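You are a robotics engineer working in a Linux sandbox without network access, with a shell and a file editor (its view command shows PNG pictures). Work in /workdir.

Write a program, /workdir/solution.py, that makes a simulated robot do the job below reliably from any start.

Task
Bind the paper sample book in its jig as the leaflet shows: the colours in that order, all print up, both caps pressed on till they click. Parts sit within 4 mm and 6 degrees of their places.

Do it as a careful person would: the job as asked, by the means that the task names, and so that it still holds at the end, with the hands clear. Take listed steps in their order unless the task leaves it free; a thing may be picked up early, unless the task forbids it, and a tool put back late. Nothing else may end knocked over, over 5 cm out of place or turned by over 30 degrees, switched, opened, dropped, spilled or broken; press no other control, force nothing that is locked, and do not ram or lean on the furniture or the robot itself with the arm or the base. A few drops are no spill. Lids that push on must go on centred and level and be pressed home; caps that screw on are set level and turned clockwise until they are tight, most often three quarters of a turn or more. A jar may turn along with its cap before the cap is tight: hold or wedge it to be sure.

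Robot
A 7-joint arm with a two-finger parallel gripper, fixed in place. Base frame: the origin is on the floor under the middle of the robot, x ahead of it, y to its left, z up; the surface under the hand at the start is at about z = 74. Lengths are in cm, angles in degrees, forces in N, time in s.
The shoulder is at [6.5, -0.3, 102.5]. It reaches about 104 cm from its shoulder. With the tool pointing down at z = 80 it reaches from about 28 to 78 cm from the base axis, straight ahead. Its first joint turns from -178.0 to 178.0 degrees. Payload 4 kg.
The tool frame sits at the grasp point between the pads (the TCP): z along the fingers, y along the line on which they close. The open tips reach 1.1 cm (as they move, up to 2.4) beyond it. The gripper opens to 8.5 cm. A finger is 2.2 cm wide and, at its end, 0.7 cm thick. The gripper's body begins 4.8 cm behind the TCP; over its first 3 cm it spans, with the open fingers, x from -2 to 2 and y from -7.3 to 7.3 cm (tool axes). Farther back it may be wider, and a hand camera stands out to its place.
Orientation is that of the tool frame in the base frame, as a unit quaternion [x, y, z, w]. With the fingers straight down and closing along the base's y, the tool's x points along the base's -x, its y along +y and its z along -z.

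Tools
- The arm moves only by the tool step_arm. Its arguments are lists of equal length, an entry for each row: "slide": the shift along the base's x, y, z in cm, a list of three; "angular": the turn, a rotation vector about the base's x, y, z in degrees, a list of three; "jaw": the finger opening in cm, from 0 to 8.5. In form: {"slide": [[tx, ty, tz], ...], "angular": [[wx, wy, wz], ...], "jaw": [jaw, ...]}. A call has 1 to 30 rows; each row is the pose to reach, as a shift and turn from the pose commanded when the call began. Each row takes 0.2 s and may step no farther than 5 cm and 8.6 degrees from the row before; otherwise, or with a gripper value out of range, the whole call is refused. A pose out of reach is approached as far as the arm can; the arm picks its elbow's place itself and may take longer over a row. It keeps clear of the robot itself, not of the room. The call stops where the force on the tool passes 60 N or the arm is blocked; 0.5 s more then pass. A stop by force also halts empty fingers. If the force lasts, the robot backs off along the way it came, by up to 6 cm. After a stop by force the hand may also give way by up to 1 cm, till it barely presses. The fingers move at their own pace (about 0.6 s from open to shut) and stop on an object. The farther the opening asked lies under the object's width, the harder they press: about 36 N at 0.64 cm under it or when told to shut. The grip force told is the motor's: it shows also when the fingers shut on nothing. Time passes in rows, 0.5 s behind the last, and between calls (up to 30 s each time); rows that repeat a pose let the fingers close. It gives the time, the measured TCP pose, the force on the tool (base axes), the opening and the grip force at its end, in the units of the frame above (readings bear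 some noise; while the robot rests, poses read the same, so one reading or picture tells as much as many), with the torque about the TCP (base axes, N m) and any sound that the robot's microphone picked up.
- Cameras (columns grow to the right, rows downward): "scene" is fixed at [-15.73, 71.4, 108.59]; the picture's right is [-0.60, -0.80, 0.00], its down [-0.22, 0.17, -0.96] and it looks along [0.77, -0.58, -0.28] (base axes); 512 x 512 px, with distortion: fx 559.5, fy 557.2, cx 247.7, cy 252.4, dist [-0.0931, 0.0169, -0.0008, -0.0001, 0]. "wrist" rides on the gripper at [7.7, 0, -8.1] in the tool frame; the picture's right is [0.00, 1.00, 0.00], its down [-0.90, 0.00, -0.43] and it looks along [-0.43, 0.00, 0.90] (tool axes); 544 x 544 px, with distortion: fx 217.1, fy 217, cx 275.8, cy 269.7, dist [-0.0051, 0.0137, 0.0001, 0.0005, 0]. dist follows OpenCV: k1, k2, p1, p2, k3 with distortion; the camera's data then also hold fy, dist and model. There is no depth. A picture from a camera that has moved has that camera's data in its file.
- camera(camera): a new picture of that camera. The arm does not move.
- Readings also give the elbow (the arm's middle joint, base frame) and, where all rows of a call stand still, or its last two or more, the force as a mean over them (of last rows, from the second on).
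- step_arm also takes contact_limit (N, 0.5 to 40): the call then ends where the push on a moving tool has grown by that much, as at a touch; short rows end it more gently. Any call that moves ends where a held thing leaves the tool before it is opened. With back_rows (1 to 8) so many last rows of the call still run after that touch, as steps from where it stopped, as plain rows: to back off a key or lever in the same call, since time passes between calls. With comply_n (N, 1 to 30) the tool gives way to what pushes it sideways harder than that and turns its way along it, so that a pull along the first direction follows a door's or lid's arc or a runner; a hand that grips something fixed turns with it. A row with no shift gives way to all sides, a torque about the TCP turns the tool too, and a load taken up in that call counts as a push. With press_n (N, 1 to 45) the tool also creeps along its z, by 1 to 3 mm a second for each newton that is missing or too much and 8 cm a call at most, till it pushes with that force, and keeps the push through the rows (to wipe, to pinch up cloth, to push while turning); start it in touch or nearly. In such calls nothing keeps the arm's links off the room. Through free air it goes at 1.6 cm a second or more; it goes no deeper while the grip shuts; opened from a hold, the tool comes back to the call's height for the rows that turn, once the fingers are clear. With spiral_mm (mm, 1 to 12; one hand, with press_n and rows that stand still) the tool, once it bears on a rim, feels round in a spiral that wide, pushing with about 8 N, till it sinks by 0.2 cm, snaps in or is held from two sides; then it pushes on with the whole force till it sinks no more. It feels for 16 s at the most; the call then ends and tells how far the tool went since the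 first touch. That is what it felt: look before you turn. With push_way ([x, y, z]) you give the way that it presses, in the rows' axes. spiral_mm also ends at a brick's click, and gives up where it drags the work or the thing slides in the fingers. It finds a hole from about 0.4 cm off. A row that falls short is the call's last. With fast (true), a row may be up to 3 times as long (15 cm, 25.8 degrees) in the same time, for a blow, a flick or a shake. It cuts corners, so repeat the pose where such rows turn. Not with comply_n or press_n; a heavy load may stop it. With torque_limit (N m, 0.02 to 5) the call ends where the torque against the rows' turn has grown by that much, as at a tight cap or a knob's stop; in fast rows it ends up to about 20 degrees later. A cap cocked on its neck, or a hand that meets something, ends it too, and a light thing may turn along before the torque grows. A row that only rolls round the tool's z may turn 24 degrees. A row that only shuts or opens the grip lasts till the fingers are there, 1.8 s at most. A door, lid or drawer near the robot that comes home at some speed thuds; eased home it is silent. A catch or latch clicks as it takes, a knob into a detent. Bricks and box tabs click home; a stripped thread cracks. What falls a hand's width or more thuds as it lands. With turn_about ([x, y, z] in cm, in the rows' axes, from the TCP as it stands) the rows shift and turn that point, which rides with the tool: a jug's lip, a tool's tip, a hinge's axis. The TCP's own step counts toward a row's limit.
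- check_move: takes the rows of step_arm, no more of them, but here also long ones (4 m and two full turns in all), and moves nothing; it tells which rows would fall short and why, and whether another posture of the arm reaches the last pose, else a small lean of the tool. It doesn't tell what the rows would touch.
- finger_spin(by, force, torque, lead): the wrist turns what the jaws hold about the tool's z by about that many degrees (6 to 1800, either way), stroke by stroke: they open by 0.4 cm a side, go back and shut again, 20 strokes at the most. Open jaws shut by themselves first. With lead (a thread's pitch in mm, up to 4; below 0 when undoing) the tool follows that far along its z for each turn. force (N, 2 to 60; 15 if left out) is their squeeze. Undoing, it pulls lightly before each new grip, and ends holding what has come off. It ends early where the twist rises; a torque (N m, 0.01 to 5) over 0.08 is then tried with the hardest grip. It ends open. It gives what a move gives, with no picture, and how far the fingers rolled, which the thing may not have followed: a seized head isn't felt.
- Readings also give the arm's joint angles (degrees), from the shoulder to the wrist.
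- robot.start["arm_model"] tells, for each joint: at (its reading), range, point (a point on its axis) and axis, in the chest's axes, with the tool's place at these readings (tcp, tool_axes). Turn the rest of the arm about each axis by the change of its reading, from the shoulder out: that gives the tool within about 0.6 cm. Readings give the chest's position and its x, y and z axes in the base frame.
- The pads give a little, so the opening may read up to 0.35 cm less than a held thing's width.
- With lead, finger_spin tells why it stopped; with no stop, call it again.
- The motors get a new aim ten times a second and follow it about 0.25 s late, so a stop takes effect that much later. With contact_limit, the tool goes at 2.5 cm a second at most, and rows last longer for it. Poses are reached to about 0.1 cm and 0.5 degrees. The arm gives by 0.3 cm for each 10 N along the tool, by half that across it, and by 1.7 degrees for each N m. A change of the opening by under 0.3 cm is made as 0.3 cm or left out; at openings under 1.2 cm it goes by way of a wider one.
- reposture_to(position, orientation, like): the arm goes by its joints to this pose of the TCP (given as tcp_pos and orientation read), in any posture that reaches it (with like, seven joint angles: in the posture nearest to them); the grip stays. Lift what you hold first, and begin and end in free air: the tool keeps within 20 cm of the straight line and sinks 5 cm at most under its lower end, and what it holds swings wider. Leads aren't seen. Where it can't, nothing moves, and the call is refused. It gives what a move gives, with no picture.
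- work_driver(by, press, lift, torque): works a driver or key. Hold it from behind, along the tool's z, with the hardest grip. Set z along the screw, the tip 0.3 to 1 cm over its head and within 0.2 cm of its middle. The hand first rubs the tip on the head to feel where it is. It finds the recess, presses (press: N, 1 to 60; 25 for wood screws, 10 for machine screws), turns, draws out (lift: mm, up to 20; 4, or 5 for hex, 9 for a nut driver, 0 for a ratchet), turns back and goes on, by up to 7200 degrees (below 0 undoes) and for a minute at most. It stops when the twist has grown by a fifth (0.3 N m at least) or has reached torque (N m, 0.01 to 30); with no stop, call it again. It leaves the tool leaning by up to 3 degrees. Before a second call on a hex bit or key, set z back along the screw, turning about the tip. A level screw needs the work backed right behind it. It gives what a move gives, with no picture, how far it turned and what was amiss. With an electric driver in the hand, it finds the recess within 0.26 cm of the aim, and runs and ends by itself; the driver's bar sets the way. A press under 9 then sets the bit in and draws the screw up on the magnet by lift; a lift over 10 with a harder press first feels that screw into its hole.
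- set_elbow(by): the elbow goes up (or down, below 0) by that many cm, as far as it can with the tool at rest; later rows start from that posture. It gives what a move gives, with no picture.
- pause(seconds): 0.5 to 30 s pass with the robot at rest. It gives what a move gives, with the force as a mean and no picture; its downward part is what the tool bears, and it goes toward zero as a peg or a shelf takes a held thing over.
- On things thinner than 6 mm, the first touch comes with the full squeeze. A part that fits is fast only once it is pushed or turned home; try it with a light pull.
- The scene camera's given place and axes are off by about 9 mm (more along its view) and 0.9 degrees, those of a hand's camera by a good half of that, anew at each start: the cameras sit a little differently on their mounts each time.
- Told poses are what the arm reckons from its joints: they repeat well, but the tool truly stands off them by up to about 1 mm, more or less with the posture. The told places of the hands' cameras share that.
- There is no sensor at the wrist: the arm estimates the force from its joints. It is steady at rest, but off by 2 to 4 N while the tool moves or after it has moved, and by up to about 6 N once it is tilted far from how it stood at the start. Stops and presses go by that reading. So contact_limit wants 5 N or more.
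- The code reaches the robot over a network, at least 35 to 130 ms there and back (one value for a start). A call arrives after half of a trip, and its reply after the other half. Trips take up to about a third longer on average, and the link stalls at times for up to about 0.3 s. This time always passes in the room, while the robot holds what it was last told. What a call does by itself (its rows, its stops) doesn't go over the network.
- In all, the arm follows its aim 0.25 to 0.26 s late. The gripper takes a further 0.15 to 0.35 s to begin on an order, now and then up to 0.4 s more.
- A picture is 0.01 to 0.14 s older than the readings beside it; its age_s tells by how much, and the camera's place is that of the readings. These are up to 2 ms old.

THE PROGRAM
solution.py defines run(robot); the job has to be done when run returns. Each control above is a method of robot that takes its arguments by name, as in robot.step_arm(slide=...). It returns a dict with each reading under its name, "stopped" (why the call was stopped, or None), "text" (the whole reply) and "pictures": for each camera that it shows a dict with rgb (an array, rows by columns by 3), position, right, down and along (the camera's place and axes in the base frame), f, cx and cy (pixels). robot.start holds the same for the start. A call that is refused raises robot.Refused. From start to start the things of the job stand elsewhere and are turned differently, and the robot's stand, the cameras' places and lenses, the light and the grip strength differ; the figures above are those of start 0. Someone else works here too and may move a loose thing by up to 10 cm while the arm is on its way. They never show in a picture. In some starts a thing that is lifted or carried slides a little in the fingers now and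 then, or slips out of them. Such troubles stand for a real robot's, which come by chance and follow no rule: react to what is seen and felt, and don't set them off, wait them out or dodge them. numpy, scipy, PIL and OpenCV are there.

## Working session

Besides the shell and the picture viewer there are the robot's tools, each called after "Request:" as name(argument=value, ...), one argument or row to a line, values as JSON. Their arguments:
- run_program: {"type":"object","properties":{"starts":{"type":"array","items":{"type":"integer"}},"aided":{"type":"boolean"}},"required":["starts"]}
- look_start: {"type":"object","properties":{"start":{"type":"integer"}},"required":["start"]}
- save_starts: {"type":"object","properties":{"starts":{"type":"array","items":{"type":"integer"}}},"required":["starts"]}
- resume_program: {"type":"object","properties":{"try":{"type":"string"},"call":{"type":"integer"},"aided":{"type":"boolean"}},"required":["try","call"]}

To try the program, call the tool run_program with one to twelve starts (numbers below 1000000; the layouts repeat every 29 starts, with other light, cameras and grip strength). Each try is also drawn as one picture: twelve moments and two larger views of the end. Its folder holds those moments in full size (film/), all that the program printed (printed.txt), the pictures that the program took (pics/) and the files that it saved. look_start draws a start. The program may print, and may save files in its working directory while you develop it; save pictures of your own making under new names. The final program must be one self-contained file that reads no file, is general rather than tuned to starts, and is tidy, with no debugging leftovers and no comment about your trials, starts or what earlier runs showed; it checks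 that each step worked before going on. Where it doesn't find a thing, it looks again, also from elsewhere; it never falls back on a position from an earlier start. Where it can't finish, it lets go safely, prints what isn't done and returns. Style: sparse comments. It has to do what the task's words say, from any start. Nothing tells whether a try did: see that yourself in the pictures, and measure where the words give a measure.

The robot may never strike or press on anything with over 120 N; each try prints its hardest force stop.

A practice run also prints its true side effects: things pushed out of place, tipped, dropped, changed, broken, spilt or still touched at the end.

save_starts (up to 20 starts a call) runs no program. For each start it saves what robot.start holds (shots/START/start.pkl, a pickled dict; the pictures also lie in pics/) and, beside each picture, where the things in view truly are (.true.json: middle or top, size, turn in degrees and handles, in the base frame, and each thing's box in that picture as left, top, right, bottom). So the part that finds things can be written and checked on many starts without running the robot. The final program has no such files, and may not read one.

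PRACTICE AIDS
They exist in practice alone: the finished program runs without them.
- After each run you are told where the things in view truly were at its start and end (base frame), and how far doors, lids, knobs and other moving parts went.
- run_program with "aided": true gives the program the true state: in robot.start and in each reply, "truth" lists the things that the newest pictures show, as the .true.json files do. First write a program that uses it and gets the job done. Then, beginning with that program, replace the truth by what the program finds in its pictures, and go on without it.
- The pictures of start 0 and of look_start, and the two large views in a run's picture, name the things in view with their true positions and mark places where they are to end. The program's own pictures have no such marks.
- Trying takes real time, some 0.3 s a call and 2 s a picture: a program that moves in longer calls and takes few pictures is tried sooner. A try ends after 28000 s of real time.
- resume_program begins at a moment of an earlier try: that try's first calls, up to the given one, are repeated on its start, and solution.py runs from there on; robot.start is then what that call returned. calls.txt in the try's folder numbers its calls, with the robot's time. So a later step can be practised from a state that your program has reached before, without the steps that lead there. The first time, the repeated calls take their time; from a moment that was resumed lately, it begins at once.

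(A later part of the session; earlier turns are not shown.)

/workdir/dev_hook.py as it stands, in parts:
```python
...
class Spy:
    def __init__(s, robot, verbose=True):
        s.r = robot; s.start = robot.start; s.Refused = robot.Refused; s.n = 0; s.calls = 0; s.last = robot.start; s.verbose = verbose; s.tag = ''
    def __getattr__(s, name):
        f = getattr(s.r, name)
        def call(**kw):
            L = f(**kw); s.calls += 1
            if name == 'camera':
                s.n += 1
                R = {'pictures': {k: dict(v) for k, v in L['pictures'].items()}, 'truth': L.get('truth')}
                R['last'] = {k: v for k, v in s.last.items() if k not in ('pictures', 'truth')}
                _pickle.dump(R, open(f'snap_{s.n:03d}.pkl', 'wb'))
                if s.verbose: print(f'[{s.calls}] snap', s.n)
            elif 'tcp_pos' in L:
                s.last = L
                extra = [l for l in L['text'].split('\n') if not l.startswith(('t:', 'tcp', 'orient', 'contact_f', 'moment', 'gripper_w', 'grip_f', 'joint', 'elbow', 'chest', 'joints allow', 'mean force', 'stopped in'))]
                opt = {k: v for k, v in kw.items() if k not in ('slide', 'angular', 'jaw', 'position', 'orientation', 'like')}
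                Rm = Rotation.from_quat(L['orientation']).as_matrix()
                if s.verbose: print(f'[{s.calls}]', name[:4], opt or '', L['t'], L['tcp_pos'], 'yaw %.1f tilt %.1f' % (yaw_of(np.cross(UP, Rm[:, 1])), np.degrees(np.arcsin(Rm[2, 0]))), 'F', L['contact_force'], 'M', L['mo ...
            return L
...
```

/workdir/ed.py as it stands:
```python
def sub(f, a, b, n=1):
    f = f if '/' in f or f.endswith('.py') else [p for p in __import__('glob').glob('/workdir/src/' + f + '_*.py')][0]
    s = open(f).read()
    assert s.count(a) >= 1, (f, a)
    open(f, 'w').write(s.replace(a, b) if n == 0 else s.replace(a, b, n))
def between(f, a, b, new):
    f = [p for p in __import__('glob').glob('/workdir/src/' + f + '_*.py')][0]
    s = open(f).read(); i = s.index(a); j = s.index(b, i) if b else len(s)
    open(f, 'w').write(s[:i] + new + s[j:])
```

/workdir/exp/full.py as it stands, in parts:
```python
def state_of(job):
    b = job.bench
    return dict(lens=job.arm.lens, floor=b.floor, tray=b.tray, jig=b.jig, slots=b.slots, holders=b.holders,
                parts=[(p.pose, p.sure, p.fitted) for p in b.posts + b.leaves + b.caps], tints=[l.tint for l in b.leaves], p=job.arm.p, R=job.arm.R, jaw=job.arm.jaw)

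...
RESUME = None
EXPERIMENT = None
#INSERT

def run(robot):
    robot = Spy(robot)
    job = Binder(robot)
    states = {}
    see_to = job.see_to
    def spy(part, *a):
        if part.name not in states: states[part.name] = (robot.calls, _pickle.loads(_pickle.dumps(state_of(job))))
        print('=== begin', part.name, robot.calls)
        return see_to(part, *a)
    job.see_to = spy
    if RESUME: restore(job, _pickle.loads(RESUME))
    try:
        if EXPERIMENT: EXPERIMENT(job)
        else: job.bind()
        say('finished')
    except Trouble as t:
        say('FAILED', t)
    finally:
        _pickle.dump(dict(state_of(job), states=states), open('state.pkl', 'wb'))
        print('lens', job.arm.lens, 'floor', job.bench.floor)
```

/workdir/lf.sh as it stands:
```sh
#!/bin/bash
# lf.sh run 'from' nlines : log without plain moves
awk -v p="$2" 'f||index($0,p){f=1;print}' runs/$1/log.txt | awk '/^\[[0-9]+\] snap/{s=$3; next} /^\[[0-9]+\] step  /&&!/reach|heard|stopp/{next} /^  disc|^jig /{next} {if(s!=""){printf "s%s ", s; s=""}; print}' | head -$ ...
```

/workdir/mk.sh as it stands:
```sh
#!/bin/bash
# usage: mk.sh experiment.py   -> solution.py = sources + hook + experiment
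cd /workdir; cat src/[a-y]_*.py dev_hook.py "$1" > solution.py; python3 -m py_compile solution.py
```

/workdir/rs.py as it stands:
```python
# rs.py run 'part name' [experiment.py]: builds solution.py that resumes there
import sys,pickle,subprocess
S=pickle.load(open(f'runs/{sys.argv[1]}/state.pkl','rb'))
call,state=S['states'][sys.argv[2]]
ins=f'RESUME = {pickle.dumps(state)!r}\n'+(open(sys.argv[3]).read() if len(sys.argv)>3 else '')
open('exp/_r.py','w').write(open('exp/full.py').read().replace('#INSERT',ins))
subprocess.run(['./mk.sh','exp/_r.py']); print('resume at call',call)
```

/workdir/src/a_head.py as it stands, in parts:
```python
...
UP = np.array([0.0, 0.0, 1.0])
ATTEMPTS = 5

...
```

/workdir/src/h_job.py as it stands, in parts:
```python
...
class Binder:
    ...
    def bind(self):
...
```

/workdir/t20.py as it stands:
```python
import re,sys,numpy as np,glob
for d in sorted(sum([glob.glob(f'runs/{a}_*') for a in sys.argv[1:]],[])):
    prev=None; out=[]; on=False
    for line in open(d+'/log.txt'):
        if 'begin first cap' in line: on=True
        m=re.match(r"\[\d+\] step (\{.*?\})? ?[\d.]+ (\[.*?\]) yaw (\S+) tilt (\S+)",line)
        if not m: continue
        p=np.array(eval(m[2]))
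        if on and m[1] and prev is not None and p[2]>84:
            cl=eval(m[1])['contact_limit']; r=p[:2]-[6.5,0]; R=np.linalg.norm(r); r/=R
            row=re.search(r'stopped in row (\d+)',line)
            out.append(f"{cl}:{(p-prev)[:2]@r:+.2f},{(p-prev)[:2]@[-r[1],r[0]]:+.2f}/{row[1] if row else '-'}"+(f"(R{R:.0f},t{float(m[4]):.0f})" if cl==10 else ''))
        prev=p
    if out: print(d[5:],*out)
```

Request:
run_program(
  starts=[25,28,17,12,0,5],
  aided=true,
)

```text
start 25: the program ran to its end; ended at 666 s after 515 calls; force stops 0; side effects: none; picture: runs/021_start25/film.png
truly, at the start (base frame, cm): binding jig middle [62.0, 27.1, 76.3], turned 29.0 degrees; grey punched board middle [34.0, 29.1, 76.0], turned -45.0 degrees; purple sample pad middle [78.2, -1.7, 76.2], turned -45.0 degrees; blue sample pad middle [36.1, 53.8, 76.2], turned -45.0 degrees; green sample pad middle [73.6, 16.3, 76.2], turned -45.0 degrees; yellow sample pad middle [22.7, 40.4, 76.2], turned -45.0 degrees; orange sample pad middle [66.9, 9.6, 76.2], turned -45.0 degrees; red sample pad middle [40.7, 35.8, 76.2], turned -45.0 degrees; pink sample pad middle [84.9, 5.0, 76.2], turned -45.0 degrees; white sample pad middle [29.4, 47.1, 76.2], turned -45.0 degrees; black title board middle [47.4, 42.5, 76.0], turned -45.0 degrees; brass binding post middle [58.8, 3.6, 79.0], turned -45.0 degrees; brass binding post middle [63.0, -0.6, 79.0], turned -45.0 degrees; brass post cap middle [59.5, -4.0, 75.8], turned 139.0 degrees; brass post cap middle [57.8, 13.6, 75.8], turned 124.0 degrees; sample book board middle [53.8, 22.7, 74.9], turned -45.0 degrees
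truly, at the end (base frame, cm): binding jig middle [62.0, 27.1, 76.3], turned 29.0 degrees; grey punched board middle [62.1, 27.2, 77.5], turned 29.0 degrees; purple sample pad middle [62.0, 27.1, 78.0], turned 29.0 degrees; blue sample pad middle [62.1, 27.2, 78.7], turned 29.0 degrees; green sample pad middle [62.1, 27.1, 79.4], turned 29.0 degrees; yellow sample pad middle [62.1, 27.1, 80.1], turned 29.0 degrees; orange sample pad middle [62.1, 27.1, 80.8], turned 29.0 degrees; red sample pad middle [62.1, 27.2, 81.5], turned 29.0 degrees; pink sample pad middle [62.1, 27.2, 82.2], turned 29.0 degrees; white sample pad middle [62.1, 27.1, 82.9], turned 28.0 degrees; black title board middle [62.1, 27.1, 83.4], turned 28.0 degrees; brass post cap middle [56.4, 26.0, 84.3], turned 126.0 degrees; brass post cap middle [58.0, 23.0, 84.3], turned 148.0 degrees; sample book board middle [53.8, 22.7, 74.9], turned -45.0 degrees; sample book leaflet middle [71.4, 54.6, 87.3], turned -38.0 degrees
finished

start 28: the program ran to its end; ended at 800 s after 606 calls; force stops 0; side effects: none; picture: runs/021_start28/film.png
truly, at the start (base frame, cm): binding jig middle [49.9, 10.3, 76.3], turned -49.0 degrees; grey punched board middle [34.0, 22.0, 76.0], turned -45.0 degrees; purple sample pad middle [78.2, -8.8, 76.2], turned -45.0 degrees; blue sample pad middle [36.1, 46.7, 76.2], turned -45.0 degrees; green sample pad middle [73.6, 9.3, 76.2], turned -45.0 degrees; yellow sample pad middle [22.7, 33.3, 76.2], turned -45.0 degrees; orange sample pad middle [66.9, 2.5, 76.2], turned -45.0 degrees; red sample pad middle [40.7, 28.7, 76.2], turned -45.0 degrees; pink sample pad middle [84.9, -2.1, 76.2], turned -45.0 degrees; white sample pad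 middle [29.4, 40.0, 76.2], turned -45.0 degrees; black title board middle [47.4, 35.4, 76.0], turned -45.0 degrees; brass binding post middle [58.8, -3.5, 79.0], turned -45.0 degrees; brass binding post middle [63.0, -7.7, 79.0], turned -45.0 degrees; brass post cap middle [51.8, -5.9, 74.8], turned -43.0 degrees; brass post cap middle [84.9, 6.3, 75.8], turned 21.0 degrees; sample book board middle [53.8, 15.6, 74.9], turned -45.0 degrees
truly, at the end (base frame, cm): binding jig middle [49.9, 10.3, 76.3], turned -50.0 degrees; grey punched board middle [50.0, 10.3, 77.5], turned -50.0 degrees; purple sample pad middle [49.9, 10.3, 78.0], turned -50.0 degrees; blue sample pad middle [50.0, 10.3, 78.7], turned -50.0 degrees; green sample pad middle [49.9, 10.3, 79.4], turned -50.0 degrees; yellow sample pad middle [50.0, 10.3, 80.1], turned -50.0 degrees; orange sample pad middle [50.0, 10.3, 80.8], turned -50.0 degrees; red sample pad middle [50.0, 10.3, 81.5], turned -50.0 degrees; pink sample pad middle [50.0, 10.3, 82.2], turned -50.0 degrees; white sample pad middle [50.1, 10.3, 82.9], turned -50.0 degrees; black title board middle [50.1, 10.3, 83.4], turned -50.0 degrees; brass post cap middle [47.7, 15.7, 84.3], turned 124.0 degrees; brass post cap middle [45.1, 13.5, 84.3], turned 66.0 degrees; sample book board middle [53.8, 15.6, 74.9], turned -45.0 degrees
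green: it slipped out of the fingers
second cap: the second cap is not where it was
finished

start 17: the program ran to its end; ended at 881 s after 598 calls; force stops 0; side effects: none; picture: runs/021_start17/film.png
truly, at the start (base frame, cm): binding jig middle [62.5, 9.6, 76.3], turned 42.0 degrees; grey punched board middle [44.6, 25.5, 76.0], turned -45.0 degrees; purple sample pad middle [88.8, -5.2, 76.2], turned -45.0 degrees; blue sample pad middle [46.7, 50.3, 76.2], turned -45.0 degrees; green sample pad middle [84.2, 12.8, 76.2], turned -45.0 degrees; yellow sample pad middle [33.3, 36.8, 76.2], turned -45.0 degrees; orange sample pad middle [77.5, 6.1, 76.2], turned -45.0 degrees; red sample pad middle [51.3, 32.2, 76.2], turned -45.0 degrees; pink sample pad middle [95.5, 1.5, 76.2], turned -45.0 degrees; white sample pad middle [40.0, 43.6, 76.2], turned -45.0 degrees; black title board middle [58.1, 39.0, 76.0], turned -45.0 degrees; brass binding post middle [69.4, 0.1, 79.0], turned -45.0 degrees; brass binding post middle [73.6, -4.2, 79.0], turned -45.0 degrees; brass post cap middle [85.4, -9.3, 75.8], turned -27.0 degrees; brass post cap middle [69.5, 5.6, 75.8], turned -76.0 degrees; sample book board middle [64.4, 19.2, 74.9], turned -45.0 degrees
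truly, at the end (base frame, cm): binding jig middle [62.5, 9.6, 76.3], turned 42.0 degrees; grey punched board middle [62.6, 9.7, 77.5], turned 42.0 degrees; purple sample pad middle [62.5, 9.7, 78.0], turned 42.0 degrees; blue sample pad middle [62.5, 9.7, 78.7], turned 42.0 degrees; green sample pad middle [62.6, 9.7, 79.4], turned 42.0 degrees; yellow sample pad middle [62.6, 9.7, 80.1], turned 42.0 degrees; orange sample pad middle [62.6, 9.7, 80.8], turned 42.0 degrees; red sample pad middle [62.6, 9.7, 81.5], turned 42.0 degrees; pink sample pad middle [62.6, 9.7, 82.2], turned 42.0 degrees; white sample pad middle [62.6, 9.7, 82.9], turned 42.0 degrees; black title board middle [62.6, 9.7, 83.4], turned 42.0 degrees; brass post cap middle [59.6, 4.7, 84.3], turned -15.0 degrees; brass post cap middle [57.3, 7.2, 84.3], turned -58.0 degrees; sample book board middle [64.4, 19.2, 74.9], turned -45.0 degrees
finished

start 12: the program ran to its end; ended at 904 s after 676 calls; force stops 0; side effects: none; picture: runs/021_start12/film.png
truly, at the start (base frame, cm): binding jig middle [67.8, 32.7, 76.2], turned -123.0 degrees; grey punched board middle [37.5, 32.6, 76.0], turned -45.0 degrees; purple sample pad middle [81.7, 1.8, 76.2], turned -45.0 degrees; blue sample pad middle [39.7, 57.3, 76.2], turned -45.0 degrees; green sample pad middle [77.1, 19.9, 76.2], turned -45.0 degrees; yellow sample pad middle [26.2, 43.9, 76.2], turned -45.0 degrees; orange sample pad middle [70.4, 13.2, 76.2], turned -45.0 degrees; red sample pad middle [44.3, 39.3, 76.2], turned -45.0 degrees; pink sample pad middle [88.5, 8.6, 76.2], turned -45.0 degrees; white sample pad middle [33.0, 50.6, 76.2], turned -45.0 degrees; black title board middle [51.0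, 46.0, 76.0], turned -45.0 degrees; brass binding post middle [62.3, 7.1, 79.0], turned -45.0 degrees; brass binding post middle [66.5, 2.9, 79.0], turned -45.0 degrees; brass post cap middle [63.5, 19.7, 75.8], turned -54.0 degrees; brass post cap middle [62.5, -1.4, 75.8], turned 67.0 degrees; sample book board middle [57.3, 26.2, 74.9], turned -45.0 degrees
truly, at the end (base frame, cm): binding jig middle [67.8, 32.7, 76.2], turned -123.0 degrees; grey punched board middle [67.9, 32.7, 77.4], turned -123.0 degrees; purple sample pad middle [67.8, 32.7, 77.9], turned -124.0 degrees; blue sample pad middle [67.9, 32.7, 78.6], turned -123.0 degrees; green sample pad middle [67.8, 32.7, 79.3], turned -124.0 degrees; yellow sample pad middle [67.9, 32.7, 80.0], turned -123.0 degrees; orange sample pad middle [67.9, 32.8, 80.7], turned -124.0 degrees; red sample pad middle [67.9, 32.7, 81.4], turned -123.0 degrees; pink sample pad middle [67.9, 32.7, 82.1], turned -122.0 degrees; white sample pad middle [67.9, 32.7, 82.8], turned -122.0 degrees; black title board middle [67.9, 32.7, 83.3], turned -123.0 degrees; brass post cap middle [72.4, 36.5, 84.0], turned -30.0 degrees; brass post cap middle [69.5, 38.3, 84.1], turned 114.0 degrees; sample book board middle [57.3, 26.2, 74.9], turned -45.0 degrees; sample book leaflet middle [82.7, 54.4, 87.3], turned -58.0 degrees
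grey: it slipped out of the fingers
purple: it slipped out of the fingers
purple: it slipped out of the fingers
purple: it slipped out of the fingers
finished

start 0: the program ran to its end; ended at 721 s after 552 calls; force stops 0; side effects: none; picture: runs/021_start0/film.png
truly, at the start (base frame, cm): binding jig middle [53.5, 16.7, 76.3], turned -96.0 degrees; grey punched board middle [37.5, 25.5, 76.0], turned -45.0 degrees; purple sample pad middle [81.7, -5.2, 76.2], turned -45.0 degrees; blue sample pad middle [39.7, 50.3, 76.2], turned -45.0 degrees; green sample pad middle [77.1, 12.8, 76.2], turned -45.0 degrees; yellow sample pad middle [26.2, 36.8, 76.2], turned -45.0 degrees; orange sample pad middle [70.4, 6.1, 76.2], turned -45.0 degrees; red sample pad middle [44.3, 32.2, 76.2], turned -45.0 degrees; pink sample pad middle [88.5, 1.5, 76.2], turned -45.0 degrees; white sample pad middle [33.0, 43.6, 76.2], turned -45.0 degrees; black title board middle [51.0, 39.0, 76.0], turned -45.0 degrees; brass binding post middle [62.3, 0.1, 79.0], turned -45.0 degrees; brass binding post middle [66.5, -4.2, 79.0], turned -45.0 degrees; brass post cap middle [74.1, -21.8, 74.6], turned -100.0 degrees; brass post cap middle [67.0, 0.0, 75.8], turned 2.0 degrees
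truly, at the end (base frame, cm): binding jig middle [53.5, 16.7, 76.3], turned -96.0 degrees; grey punched board middle [53.6, 16.7, 77.5], turned -96.0 degrees; purple sample pad middle [53.4, 16.6, 78.0], turned -96.0 degrees; blue sample pad middle [53.4, 16.7, 78.7], turned -97.0 degrees; green sample pad middle [53.5, 16.7, 79.4], turned -97.0 degrees; yellow sample pad middle [53.5, 16.7, 80.1], turned -97.0 degrees; orange sample pad middle [53.5, 16.7, 80.8], turned -96.0 degrees; red sample pad middle [53.5, 16.7, 81.5], turned -96.0 degrees; pink sample pad middle [53.5, 16.7, 82.2], turned -97.0 degrees; white sample pad middle [53.5, 16.7, 82.9], turned -97.0 degrees; black title board middle [53.5, 16.7, 83.4], turned -96.0 degrees; brass post cap middle [52.4, 22.4, 84.3], turned -117.0 degrees; brass post cap middle [55.8, 22.0, 84.3], turned -19.0 degrees; sample book board middle [57.3, 19.2, 74.9], turned -45.0 degrees
finished

start 5: the program ran to its end; ended at 986 s after 681 calls; force stops 0; side effects: none; picture: runs/021_start5/film.png
truly, at the start (base frame, cm): binding jig middle [57.9, 38.7, 76.3], turned -151.0 degrees; grey punched board middle [30.5, 39.7, 76.0], turned -45.0 degrees; purple sample pad middle [74.7, 8.9, 76.2], turned -45.0 degrees; blue sample pad middle [32.6, 64.4, 76.2], turned -45.0 degrees; green sample pad middle [70.1, 26.9, 76.2], turned -45.0 degrees; yellow sample pad middle [19.2, 51.0, 76.2], turned -45.0 degrees; orange sample pad middle [63.4, 20.2, 76.2], turned -45.0 degrees; red sample pad middle [37.2, 46.4, 76.2], turned -45.0 degrees; pink sample pad middle [81.4, 15.6, 76.2], turned -45.0 degrees; white sample pad middle [25.9, 57.7, 76.2], turned -45.0 degrees; black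 title board middle [43.9, 53.1, 76.0], turned -45.0 degrees; brass binding post middle [55.2, 14.2, 79.0], turned -45.0 degrees; brass binding post middle [59.5, 10.0, 79.0], turned -45.0 degrees; brass post cap middle [61.5, -2.7, 74.8], turned 121.0 degrees; brass post cap middle [34.3, 23.8, 74.6], turned -106.0 degrees; sample book board middle [50.3, 33.3, 74.9], turned -45.0 degrees
truly, at the end (base frame, cm): binding jig middle [57.9, 38.7, 76.3], turned -151.0 degrees; grey punched board middle [58.0, 38.7, 77.5], turned -151.0 degrees; purple sample pad middle [57.9, 38.7, 78.0], turned -150.0 degrees; blue sample pad middle [58.0, 38.7, 78.7], turned -151.0 degrees; green sample pad middle [58.0, 38.7, 79.4], turned -151.0 degrees; yellow sample pad middle [57.9, 38.8, 80.1], turned -151.0 degrees; orange sample pad middle [58.0, 38.8, 80.8], turned -151.0 degrees; red sample pad middle [58.0, 38.7, 81.5], turned -151.0 degrees; pink sample pad middle [58.0, 38.8, 82.2], turned -151.0 degrees; white sample pad middle [58.0, 38.7, 82.9], turned -150.0 degrees; black title board middle [58.0, 38.8, 83.4], turned -151.0 degrees; brass post cap middle [61.9, 42.9, 84.3], turned 11.0 degrees; brass post cap middle [63.6, 40.0, 84.3], turned -2.0 degrees; sample book board middle [50.3, 33.3, 74.9], turned -45.0 degrees; sample book leaflet middle [69.7, 59.6, 87.3], turned -42.0 degrees
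truly, parts that move: brown mailer right inner wall turns from 90 (shut) to 0 (open) degrees: -0 at the start, -0 to -0 on the way, -0 at the end
finished
```

```bash
cd /workdir; ./lf.sh 021_start12 '=== begin grey' 75 210; grep -H "^square" runs/021_*/log.txt | cut -c1-140; python3 t20.py 021
```

```text
=== begin grey 117
s35 confirm grey [37.62 32.44 76.12] [ 0.06  0.04 -0.05] [-0.31  0.22  0.14] 0.96
s36 confirm grey [37.59 32.47 76.09] [-0.03  0.03 -0.03] [ 0.05 -0.12  0.02] 0.97
[125] {cl: 8} 179.9 [38.3, 31.73, 77.44] yaw 135.1 tilt 0.0 F [0.8, -1.2, -0.4] w 7.24 0.1  
s37 held grey [1.05 0.01 1.33] [ 0.09  0.01 -0.03] [-0.07  0.12  0.03] 0.96
[129]  184.6 [38.2, 31.74, 88.06] yaw 135.1 tilt 0.0 F [0.2, -1.7, -1.1] w 4.77 0.0 stopped in row 4: the held thing left the tool; the commanded pose is now the measured one 
grey: it slipped out of the fingers
=== begin first post 132
s40 post shares [0.76 0.63 0.53 0.34 0.37 0.36] [69.39 38.18 76.53] [0.02 0.01 1.  ]
=== done first post
=== begin second post 142
s43 post shares [0.73 0.67 0.5  0.37 0.35 0.3 ] [72.29 36.22 76.54] [0.   0.02 1.  ]
=== done second post
=== begin grey 152
s47 confirm grey [37.48 32.36 76.18] [-0.01 -0.01 -0.03] [ 0.4  -0.75 -0.19] 0.97
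s48 confirm grey [37.51 32.38 76.11] [ 0.02  0.02 -0.06] [ 0.63 -0.57  0.01] 0.97
[167] {cl: 8} 247.4 [37.85, 32.06, 77.45] yaw 135.3 tilt 0.0 F [0.6, -1.2, 0.5] w 7.24 0.2  
s49 held grey [0.54 0.01 1.4 ] [-0.    0.01 -0.01] [0.06 0.14 0.29] 0.98
s50 held grey [0.58 0.12 1.44] [0.05 0.1  0.03] [ 0.03 -0.34  0.05] 0.89
[181] {cl: 6} 264.0 [67.44, 32.22, 85.68] yaw 57.1 tilt 0.1 F [0.5, -1.2, 1.2] w 5.6 31.6  
lower 83.96511937886201 [0. 0. 0.] -0.022038058377503944
s51 held grey [0.63 0.1  1.42] [ 0.05 -0.02 -0.02] [-0.01  0.13 -0.14] 0.9
[187] {cl: 8} 271.3 [67.52, 32.17, 79.3] yaw 57.1 tilt 0.2 F [1.9, -1.4, 0.3] w 5.6 31.8  
lower 77.50733112815539 [-0.05 -0.07  0.  ] 0.07232398344444846
s52 hang grey [0.86 0.85 0.87 0.64 0.76 0.5  0.68 0.49 0.34 0.44 0.44 0.37 0.42 0.31 0.26 0.36 0.27 0.29 0.4  0.45 0.43 0.49 0.35 0.52 0.26] [ 0.02 -0.1  -0.11] [-0.84  1.34  0.4 ]
=== done grey
=== begin purple 191
s53 confirm purple [81.76  1.75 76.46] [ 0.02  0.02 -0.11] [ 0.03 -0.04  0.05] 1.0
s54 confirm purple [81.75  1.77 76.48] [-0.01  0.02  0.02] [ 0.04  0.09 -0.04] 0.99
[198] {cl: 8} 285.6 [81.47, 1.97, 77.63] yaw -44.9 tilt 15.2 F [0.6, -2.3, -1.4] w 7.28 0.0  
[200]  288.8 [81.52, 1.96, 79.67] yaw -44.9 tilt 15.1 F [0.1, -1.7, -1.3] w 4.52 0.0 stopped in row 4: the held thing left the tool; the commanded pose is now the measured one 
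purple: it slipped out of the fingers
=== begin purple 203
s58 confirm purple [81.78  1.71 76.46] [-0.02  0.02 -0.12] [-0.11 -0.14  0.03] 1.0
s59 confirm purple [81.77  1.72 76.47] [-0.    0.01  0.01] [-0.01  0.08 -0.07] 0.99
[216] {cl: 8} 310.3 [81.54, 1.97, 77.61] yaw -44.0 tilt 14.9 F [1.3, -1.5, -1.2] w 7.24 0.0  
s60 held purple [0.1  0.02 1.21] [0.05 0.02 0.  ] [ 0.67 -0.52  0.44] 1.0
[220]  315.2 [81.59, 1.93, 88.63] yaw -44.0 tilt 15.1 F [0.0, -1.3, -1.5] w 4.88 0.1 stopped in row 4: the held thing left the tool; the commanded pose is now the measured one 
purple: it slipped out of the fingers
=== begin purple 223
s64 confirm purple [81.6   1.56 76.43] [-0.02  0.05 -0.17] [ 0.18 -0.27 -0.06] 1.0
s65 confirm purple [81.59  1.55 76.45] [-0.01 -0.01  0.02] [ 0.13 -0.22  0.04] 1.0
[236] {cl: 8} 336.3 [81.37, 1.76, 77.61] yaw -44.3 tilt 15.1 F [1.1, -0.8, -1.0] w 7.24 0.1  
s66 held purple [0.13 0.03 1.19] [ 0.15  0.03 -0.04] [ 1.08 -0.7   0.77] 0.95
[241]  345.2 [37.3, 32.74, 88.56] yaw -44.7 tilt 15.7 F [1.1, -1.9, -0.8] w 4.52 0.0 stopped in row 20: the held thing left the tool; the commanded pose is now the measured on ['heard: thud']
purple: it slipped out of the fingers
=== begin purple 244
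s70 confirm purple [38.87 32.24 76.53] [-0.01  0.04 -0.08] [ 0.03 -0.3  -0.11] 1.0
s71 confirm purple [38.85 32.23 76.52] [-0.02 -0.   -0.  ] [ 0.09 -0.38  0.02] 1.0
[257] {cl: 8} 366.3 [38.99, 32.02, 77.62] yaw 135.5 tilt 12.0 F [-1.3, -0.5, -0.3] w 7.2 0.1  
s72 held purple [-0.01 -0.    1.15] [-0.02 -0.    0.02] [-0.09  0.45 -0.06] 1.0
s73   searched 0.66 0.89
held purple [-0.04  0.11  1.59] [-0.04  0.11  0.43] [-0.53  1.96  0.06] 0.89
[268] {cl: 6} 381.0 [67.67, 32.55, 85.78] yaw 56.5 tilt 9.4 F [0.9, -0.5, -0.8] w 5.6 31.7  
lower 83.56511937886201 [0. 0. 0.] -0.058949856685671875
s74 held purple [-0.02  0.11  1.54] [ 0.02  0.   -0.05] [ 0.28 -0.64 -0.04] 0.93
[274] {cl: 8} 388.2 [67.62, 32.49, 79.72] yaw 56.6 tilt 10.1 F [0.2, -0.6, 0.4] w 5.6 31.4  
lower 77.489806738124 [-0.06 -0.05  0.  ] 0.012700121505673678
s75 hang purple [0.9  0.91 0.91 0.92 0.93 0.65 0.48 0.4  0.35 0.41 0.43 0.34 0.5  0.21 0.48 0.24 0.29 0.36 0.42 0.36 0.4  0.51 0.39] [-0.11 -0.11 -0.17] [-1.43  1.02  0.18]
=== done purple
=== begin blue 278
s76 confirm blue [39.74 57.23 76.52] [ 0.05  0.07 -0.05] [-0.79  0.55  0.06] 1.0
s77 confirm blue [39.72 57.22 76.48] [-0.02 -0.01 -0.04] [ 0.46 -0.53 -0.06] 1.0
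[285] {cl: 8} 401.5 [40.38, 56.5, 77.41] yaw 135.1 tilt -0.1 F [0.2, -1.0, -0.1] w 7.2 0.0  
s78 held blue [ 1.03 -0.04  0.96] [ 0.05 -0.04 -0.05] [-0.45 -0.4   0.12] 1.0
s79   searched 0.69 0.7
held blue [1.09 0.09 1.08] [0.06 0.13 0.11] [-0.27 -1.18 -0.43] 0.69
[299] {cl: 6} 419.6 [67.34, 31.79, 85.29] yaw 56.6 tilt 1.1 F [-1.2, -1.5, -0.9] w 5.6 28.7  
lower 83.56511937886201 [0. 0. 0.] -0.02495443204990977
s80 held blue [1.07 0.13 0.97] [-0.02  0.04 -0.11] [0.22 1.32 0.29] 0.95
[304] {cl: 8} 425.7 [67.29, 31.79, 80.38] yaw 56.6 tilt 0.2 F [-0.7, -2.0, -0.7] w 5.6 28.0  
lower 78.69172311921074 [-0.07 -0.04  0.  ] 0.018513874528849783
s81 hang blue [0.89 0.89 0.88 0.67 0.8  0.6  0.54 0.49 0.43 0.34 0.4  0.36 0.43 0.48 0.45 0.49 0.46 0.4  0.32 0.47 0.28] [-0.07 -0.04 -0.21] [-1.17  1.71  0.16]
=== done blue
=== begin green 308
runs/021_start0/log.txt:square [ 0.04 -0.07  0.  ] [ 0.01 -0.   -0.37] 1.0
runs/021_start12/log.txt:square [ 0.19 -0.08  0.  ] [ 0.   -0.01 -0.21] 1.0
runs/021_start12/log.txt:square [ 0.11 -0.19  0.  ] [ 0.01 -0.01  0.38] 1.0
runs/021_start12/log.txt:square [ 0.1  -0.14  0.  ] [ 0.01 -0.01  0.73] 1.0
runs/021_start17/log.txt:square [-0.11  0.01 -0.  ] [-0.   -0.    0.22] 1.0
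runs/021_start25/log.txt:square [-0.13  0.07  0.  ] [ 0.   -0.   -0.17] 1.0
runs/021_start28/log.txt:square [-0.09 -0.14 -0.  ] [ 0.    0.01 -0.03] 1.0
runs/021_start5/log.txt:square [0.07 0.02 0.  ] [ 0.  -0.  -0.2] 0.93
021_start0 6:+0.10,-0.00/9 9:+0.11,-0.03/- 10:+0.13,-0.02/-(R51,t0) 20:+0.04,-0.01/12 6:+0.10,-0.03/9 9:+0.08,-0.04/- 10:+0.10,+0.08/-(R54,t0) 20:+0.05,-0.02/12
021_start12 6:+0.06,+0.07/10 9:+0.02,+0.03/- 10:+0.05,-0.07/-(R75,t10) 20:-0.02,-0.05/15 6:+0.08,-0.01/11 9:+0.09,-0.08/- 10:+0.09,+0.01/-(R76,t20) 20:-0.01,-0.00/16
021_start17 6:+0.08,+0.03/9 9:+0.05,-0.00/- 10:+0.12,-0.05/-(R53,t0) 20:+0.04,+0.08/12 6:-0.01,+0.05/8 9:+0.07,-0.04/- 10:+0.05,+0.00/-(R51,t0) 20:-0.02,+0.01/11
021_start25 6:+0.06,+0.02/8 9:+0.07,-0.01/- 10:+0.09,+0.03/-(R57,t0) 20:-0.04,+0.11/12 6:+0.10,+0.04/8 9:+0.09,+0.11/- 10:+0.04,+0.03/-(R56,t0) 20:+0.11,+0.07/11
021_start28 6:+0.06,-0.00/8 9:+0.08,+0.01/10 10:+0.06,-0.00/9(R41,t0) 20:+0.04,-0.06/9 30:+0.08,-0.08/13 6:+0.04,+0.02/8 9:+0.06,+0.03/- 10:+0.12,+0.01/9(R44,t0) 20:+0.06,+0.01/10
021_start5 6:+0.06,+0.03/9 9:+0.06,+0.03/- 10:+0.12,-0.04/-(R70,t0) 20:+0.10,+0.05/16 6:+0.08,+0.04/9 9:+0.03,-0.01/9 9:+0.07,-0.04/- 10:+0.14,-0.03/-(R70,t0) 20:+0.05,+0.02/14
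```

```bash
cd /workdir && sed -i 's/^ATTEMPTS = 5/ATTEMPTS = 8/' src/a_head.py && python3 - <<'E'
from ed import *
sub('dev_hook.py',"            L = f(**kw); s.calls += 1\n","""            part = s.job.part if s.job else None
            n = len(kw.get('jaw', []))
            if (name == 'step_arm' and part and len(kw) == 3 and n > 3 and np.ptp(kw['slide'], axis=0).max() > 1.5 and s.drops.get(part.name, 0) < s.most
                    and s.rng.random() < s.inject.get(type(part).__name__, 0) * n / 20):
                s.drops[part.name] = s.drops.get(part.name, 0) + 1
                k = int(s.rng.integers(1, n)); m = min(n, k + 3); jaw = kw['jaw'][0]
                f(slide=kw['slide'][:m], angular=kw['angular'][:m], jaw=[jaw] * k + [part.width + 1.0] * (m - k))
                L = dict(f(slide=[[0, 0, 0]] * 3, angular=[[0, 0, 0]] * 3, jaw=[jaw] * 3)); s.calls += 2
                L['stopped'] = 'INJECTED: the held thing left the tool'
            else:
                L = f(**kw); s.calls += 1
""")
sub('dev_hook.py',"s.tag = ''","s.tag = ''\n        s.job = None; s.inject = {}; s.drops = {}; s.most = 1; s.rng = np.random.default_rng(int(robot.start['pictures']['wrist']['rgb'].sum()) if 'wrist' in robot.start.get('pictures', {}) else 1)")
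sub('exp/full.py',"    states = {}\n","    states = {}\n    robot.job, robot.inject, robot.most = job, INJECT, MOST\n")
sub('exp/full.py',"EXPERIMENT = None\n","EXPERIMENT = None\nINJECT, MOST = {}, 1\n")
sub('exp/full.py',"        if part.name not in states: states[part.name] = (robot.calls, _pickle.loads(_pickle.dumps(state_of(job))))\n","        states[robot.calls] = (robot.calls, _pickle.loads(_pickle.dumps(state_of(job))))\n        states.setdefault(part.name, states[robot.calls])\n")
sub('rs.py',"S['states'][sys.argv[2]]","S['states'][int(sys.argv[2]) if sys.argv[2].isdigit() else sys.argv[2]]")
E
cat > exp/x2.py <<'E'
def EXPERIMENT(job):
    job.arm.p, job.arm.R = job.arm.pose
    job.bench.parts = job.bench.parts[:3]
    job.square_book = lambda: None
    job.bind()
E
python3 rs.py 020_start25 'first post' exp/x2.py; sed -n 68,75p runs/020_start25/calls.txt | cut -c1-150
```

```text
resume at call 49
68 102.5 s step_arm
69 103.9 s step_arm
70 105.1 s step_arm
71 106.2 s step_arm
72 108.0 s step_arm
73 111.1 s step_arm
74 112.1 s step_arm
75 112.1 s camera
```

Request:
resume_program(
  try="020_start25",
  call=72,
  aided=true,
)

```text
start 25: the program ran to its end; ended at 276 s after 122 calls; force stops 0; side effects: none; picture: runs/022_start25/film.png
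truly, at the start (base frame, cm): binding jig middle [62.0, 27.1, 76.3], turned 29.0 degrees; grey punched board middle [34.0, 29.1, 76.0], turned -45.0 degrees; purple sample pad middle [78.2, -1.7, 76.2], turned -45.0 degrees; blue sample pad middle [36.1, 53.8, 76.2], turned -45.0 degrees; green sample pad middle [73.6, 16.3, 76.2], turned -45.0 degrees; yellow sample pad middle [22.7, 40.4, 76.2], turned -45.0 degrees; orange sample pad middle [66.9, 9.6, 76.2], turned -45.0 degrees; red sample pad middle [40.7, 35.8, 76.2], turned -45.0 degrees; pink sample pad middle [84.9, 5.0, 76.2], turned -45.0 degrees; white sample pad middle [29.4, 47.1, 76.2], turned -45.0 degrees; black title board middle [47.4, 42.5, 76.0], turned -45.0 degrees; brass binding post middle [58.8, 3.6, 79.0], turned -45.0 degrees; brass binding post middle [63.0, -0.6, 79.0], turned -45.0 degrees; brass post cap middle [59.5, -4.0, 75.8], turned 139.0 degrees; brass post cap middle [57.8, 13.6, 75.8], turned 124.0 degrees; sample book board middle [53.8, 22.7, 74.9], turned -45.0 degrees
truly, at the end (base frame, cm): binding jig middle [62.0, 27.1, 76.3], turned 29.0 degrees; grey punched board middle [62.0, 27.1, 77.5], turned 29.0 degrees; purple sample pad middle [78.2, -1.7, 76.2], turned -45.0 degrees; blue sample pad middle [36.1, 53.8, 76.2], turned -45.0 degrees; green sample pad middle [73.6, 16.3, 76.2], turned -45.0 degrees; yellow sample pad middle [22.7, 40.4, 76.2], turned -45.0 degrees; orange sample pad middle [66.9, 9.6, 76.2], turned -45.0 degrees; red sample pad middle [40.7, 35.8, 76.2], turned -45.0 degrees; pink sample pad middle [84.9, 5.0, 76.2], turned -45.0 degrees; white sample pad middle [29.4, 47.1, 76.2], turned -45.0 degrees; black title board middle [47.4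, 42.5, 76.0], turned -45.0 degrees; brass binding post middle [56.3, 25.9, 80.6], turned -20.0 degrees; brass binding post middle [58.0, 22.9, 80.6], turned 67.0 degrees; brass post cap middle [59.5, -4.0, 75.8], turned 139.0 degrees; brass post cap middle [57.8, 13.6, 75.8], turned 124.0 degrees; sample book board middle [53.8, 22.7, 74.9], turned -45.0 degrees
finished
```

```bash
cd /workdir && ./lf.sh 022_start25 '=== begin first post' 26 170; cat > exp/inj.py <<'E'
INJECT, MOST = {'Post': 0.8, 'Leaf': 0.35, 'Cap': 0.8}, 1
E
cat > mi.sh <<'E'
#!/bin/bash
# mi.sh exp/inj.py : full run with an insert
cd /workdir; python3 -c "
import sys
open('exp/_r.py','w').write(open('exp/full.py').read().replace('#INSERT',open('$1').read()))"; ./mk.sh exp/_r.py
E
chmod +x mi.sh; ./mi.sh exp/inj.py
```

```text
=== begin first post 0
s3 post shares [0.4  0.84 0.84 0.85 0.86] [63.22 -0.75 76.33] [ 0.74 -0.67 -0.11]
s4 confirm first post [63.23 -0.73 76.24] [ 0.01  0.02 -0.09] [-0.11 -0.13  0.03] 0.91
s5 confirm first post [63.21 -0.75 76.18] [-0.02 -0.03 -0.06] [-0.28 -0.32  0.03] 0.9
[17] {cl: 8} 132.4 [66.18, -3.4, 77.82] yaw 137.8 tilt -0.4 F [-0.5, 1.4, 1.7] w 2.59 0.1  
[23] {cl: 6} 145.1 [55.84, 33.1, 77.7] yaw 33.7 tilt -2.8 F [-1.3, 0.5, 5.0] w 0.61 36.8  
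s8 post shares [0.37 0.83 0.84 0.83 0.84] [59.09 35.35 76.17] [-0.83 -0.56 -0.08]
s9 confirm first post [59.11 35.34 76.17] [ 0.02 -0.02  0.01] [ 0.05 -0.08  0.07] 0.89
s10 confirm first post [59.12 35.33 76.07] [ 0.01 -0.01 -0.1 ] [ 0.03 -0.04 -0.03] 0.97
[43] {cl: 8} 172.2 [54.79, 32.39, 77.69] yaw 34.2 tilt 55.1 F [-1.7, -1.1, 1.8] w 2.56 0.1  
s11 held first post [1.45 0.   5.31] [-0.18  0.    0.07] [-0.04 -2.21  0.02] 1.0
[52] {cl: 6} 187.8 [59.08, 22.05, 82.5] yaw -111.1 tilt -36.9 F [-1.8, -0.9, -0.5] w 0.61 36.9 STOP 9 
felt [ 0.07 -0.03  0.09]
s12 held first post [1.42 0.01 5.41] [-0.08  0.01  0.03] [-0.05 -0.89  0.04] 0.97
[58] {cl: 6} 194.8 [57.35, 21.13, 81.9] yaw -111.1 tilt -36.8 F [-2.1, -1.8, -1.7] w 0.61 37.1 STOP 10 
insert [0. 0. 0.] -0.5992873424608121
s13 confirm first post [58.01 23.01 76.7 ] [-0.   -0.07 -0.  ] [ 0.11 -0.09 -0.  ] 0.96
=== done first post
=== begin second post 61
s16 post shares [0.94 0.44 0.48 0.45 0.41] [58.78  3.71 75.2 ] [ 0.   -0.01  1.  ]
s17 confirm second post [58.79  3.68 75.2 ] [ 0.01 -0.03 -0.  ] [-0.36  0.04  0.  ] 0.84
s18 confirm second post [58.81  3.68 75.19] [ 0.02  0.   -0.  ] [-0.03  0.16  0.  ] 0.87
[78] {cl: 8} 220.8 [58.88, 3.73, 82.28] yaw 4.1 tilt -0.0 F [-1.0, 0.8, 1.4] w 2.63 0.1  
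s19   searched 0.51 0.77
held second post [ 0.51 -0.06  7.83] [ 0.55 -0.06  0.69] [ 0.06  5.2  -0.01] 0.77
[86] {cl: 6} 231.8 [54.81, 25.19, 86.54] yaw 27.6 tilt -5.3 F [-0.5, 1.0, 0.4] w 0.61 37.8 STOP 3 
```

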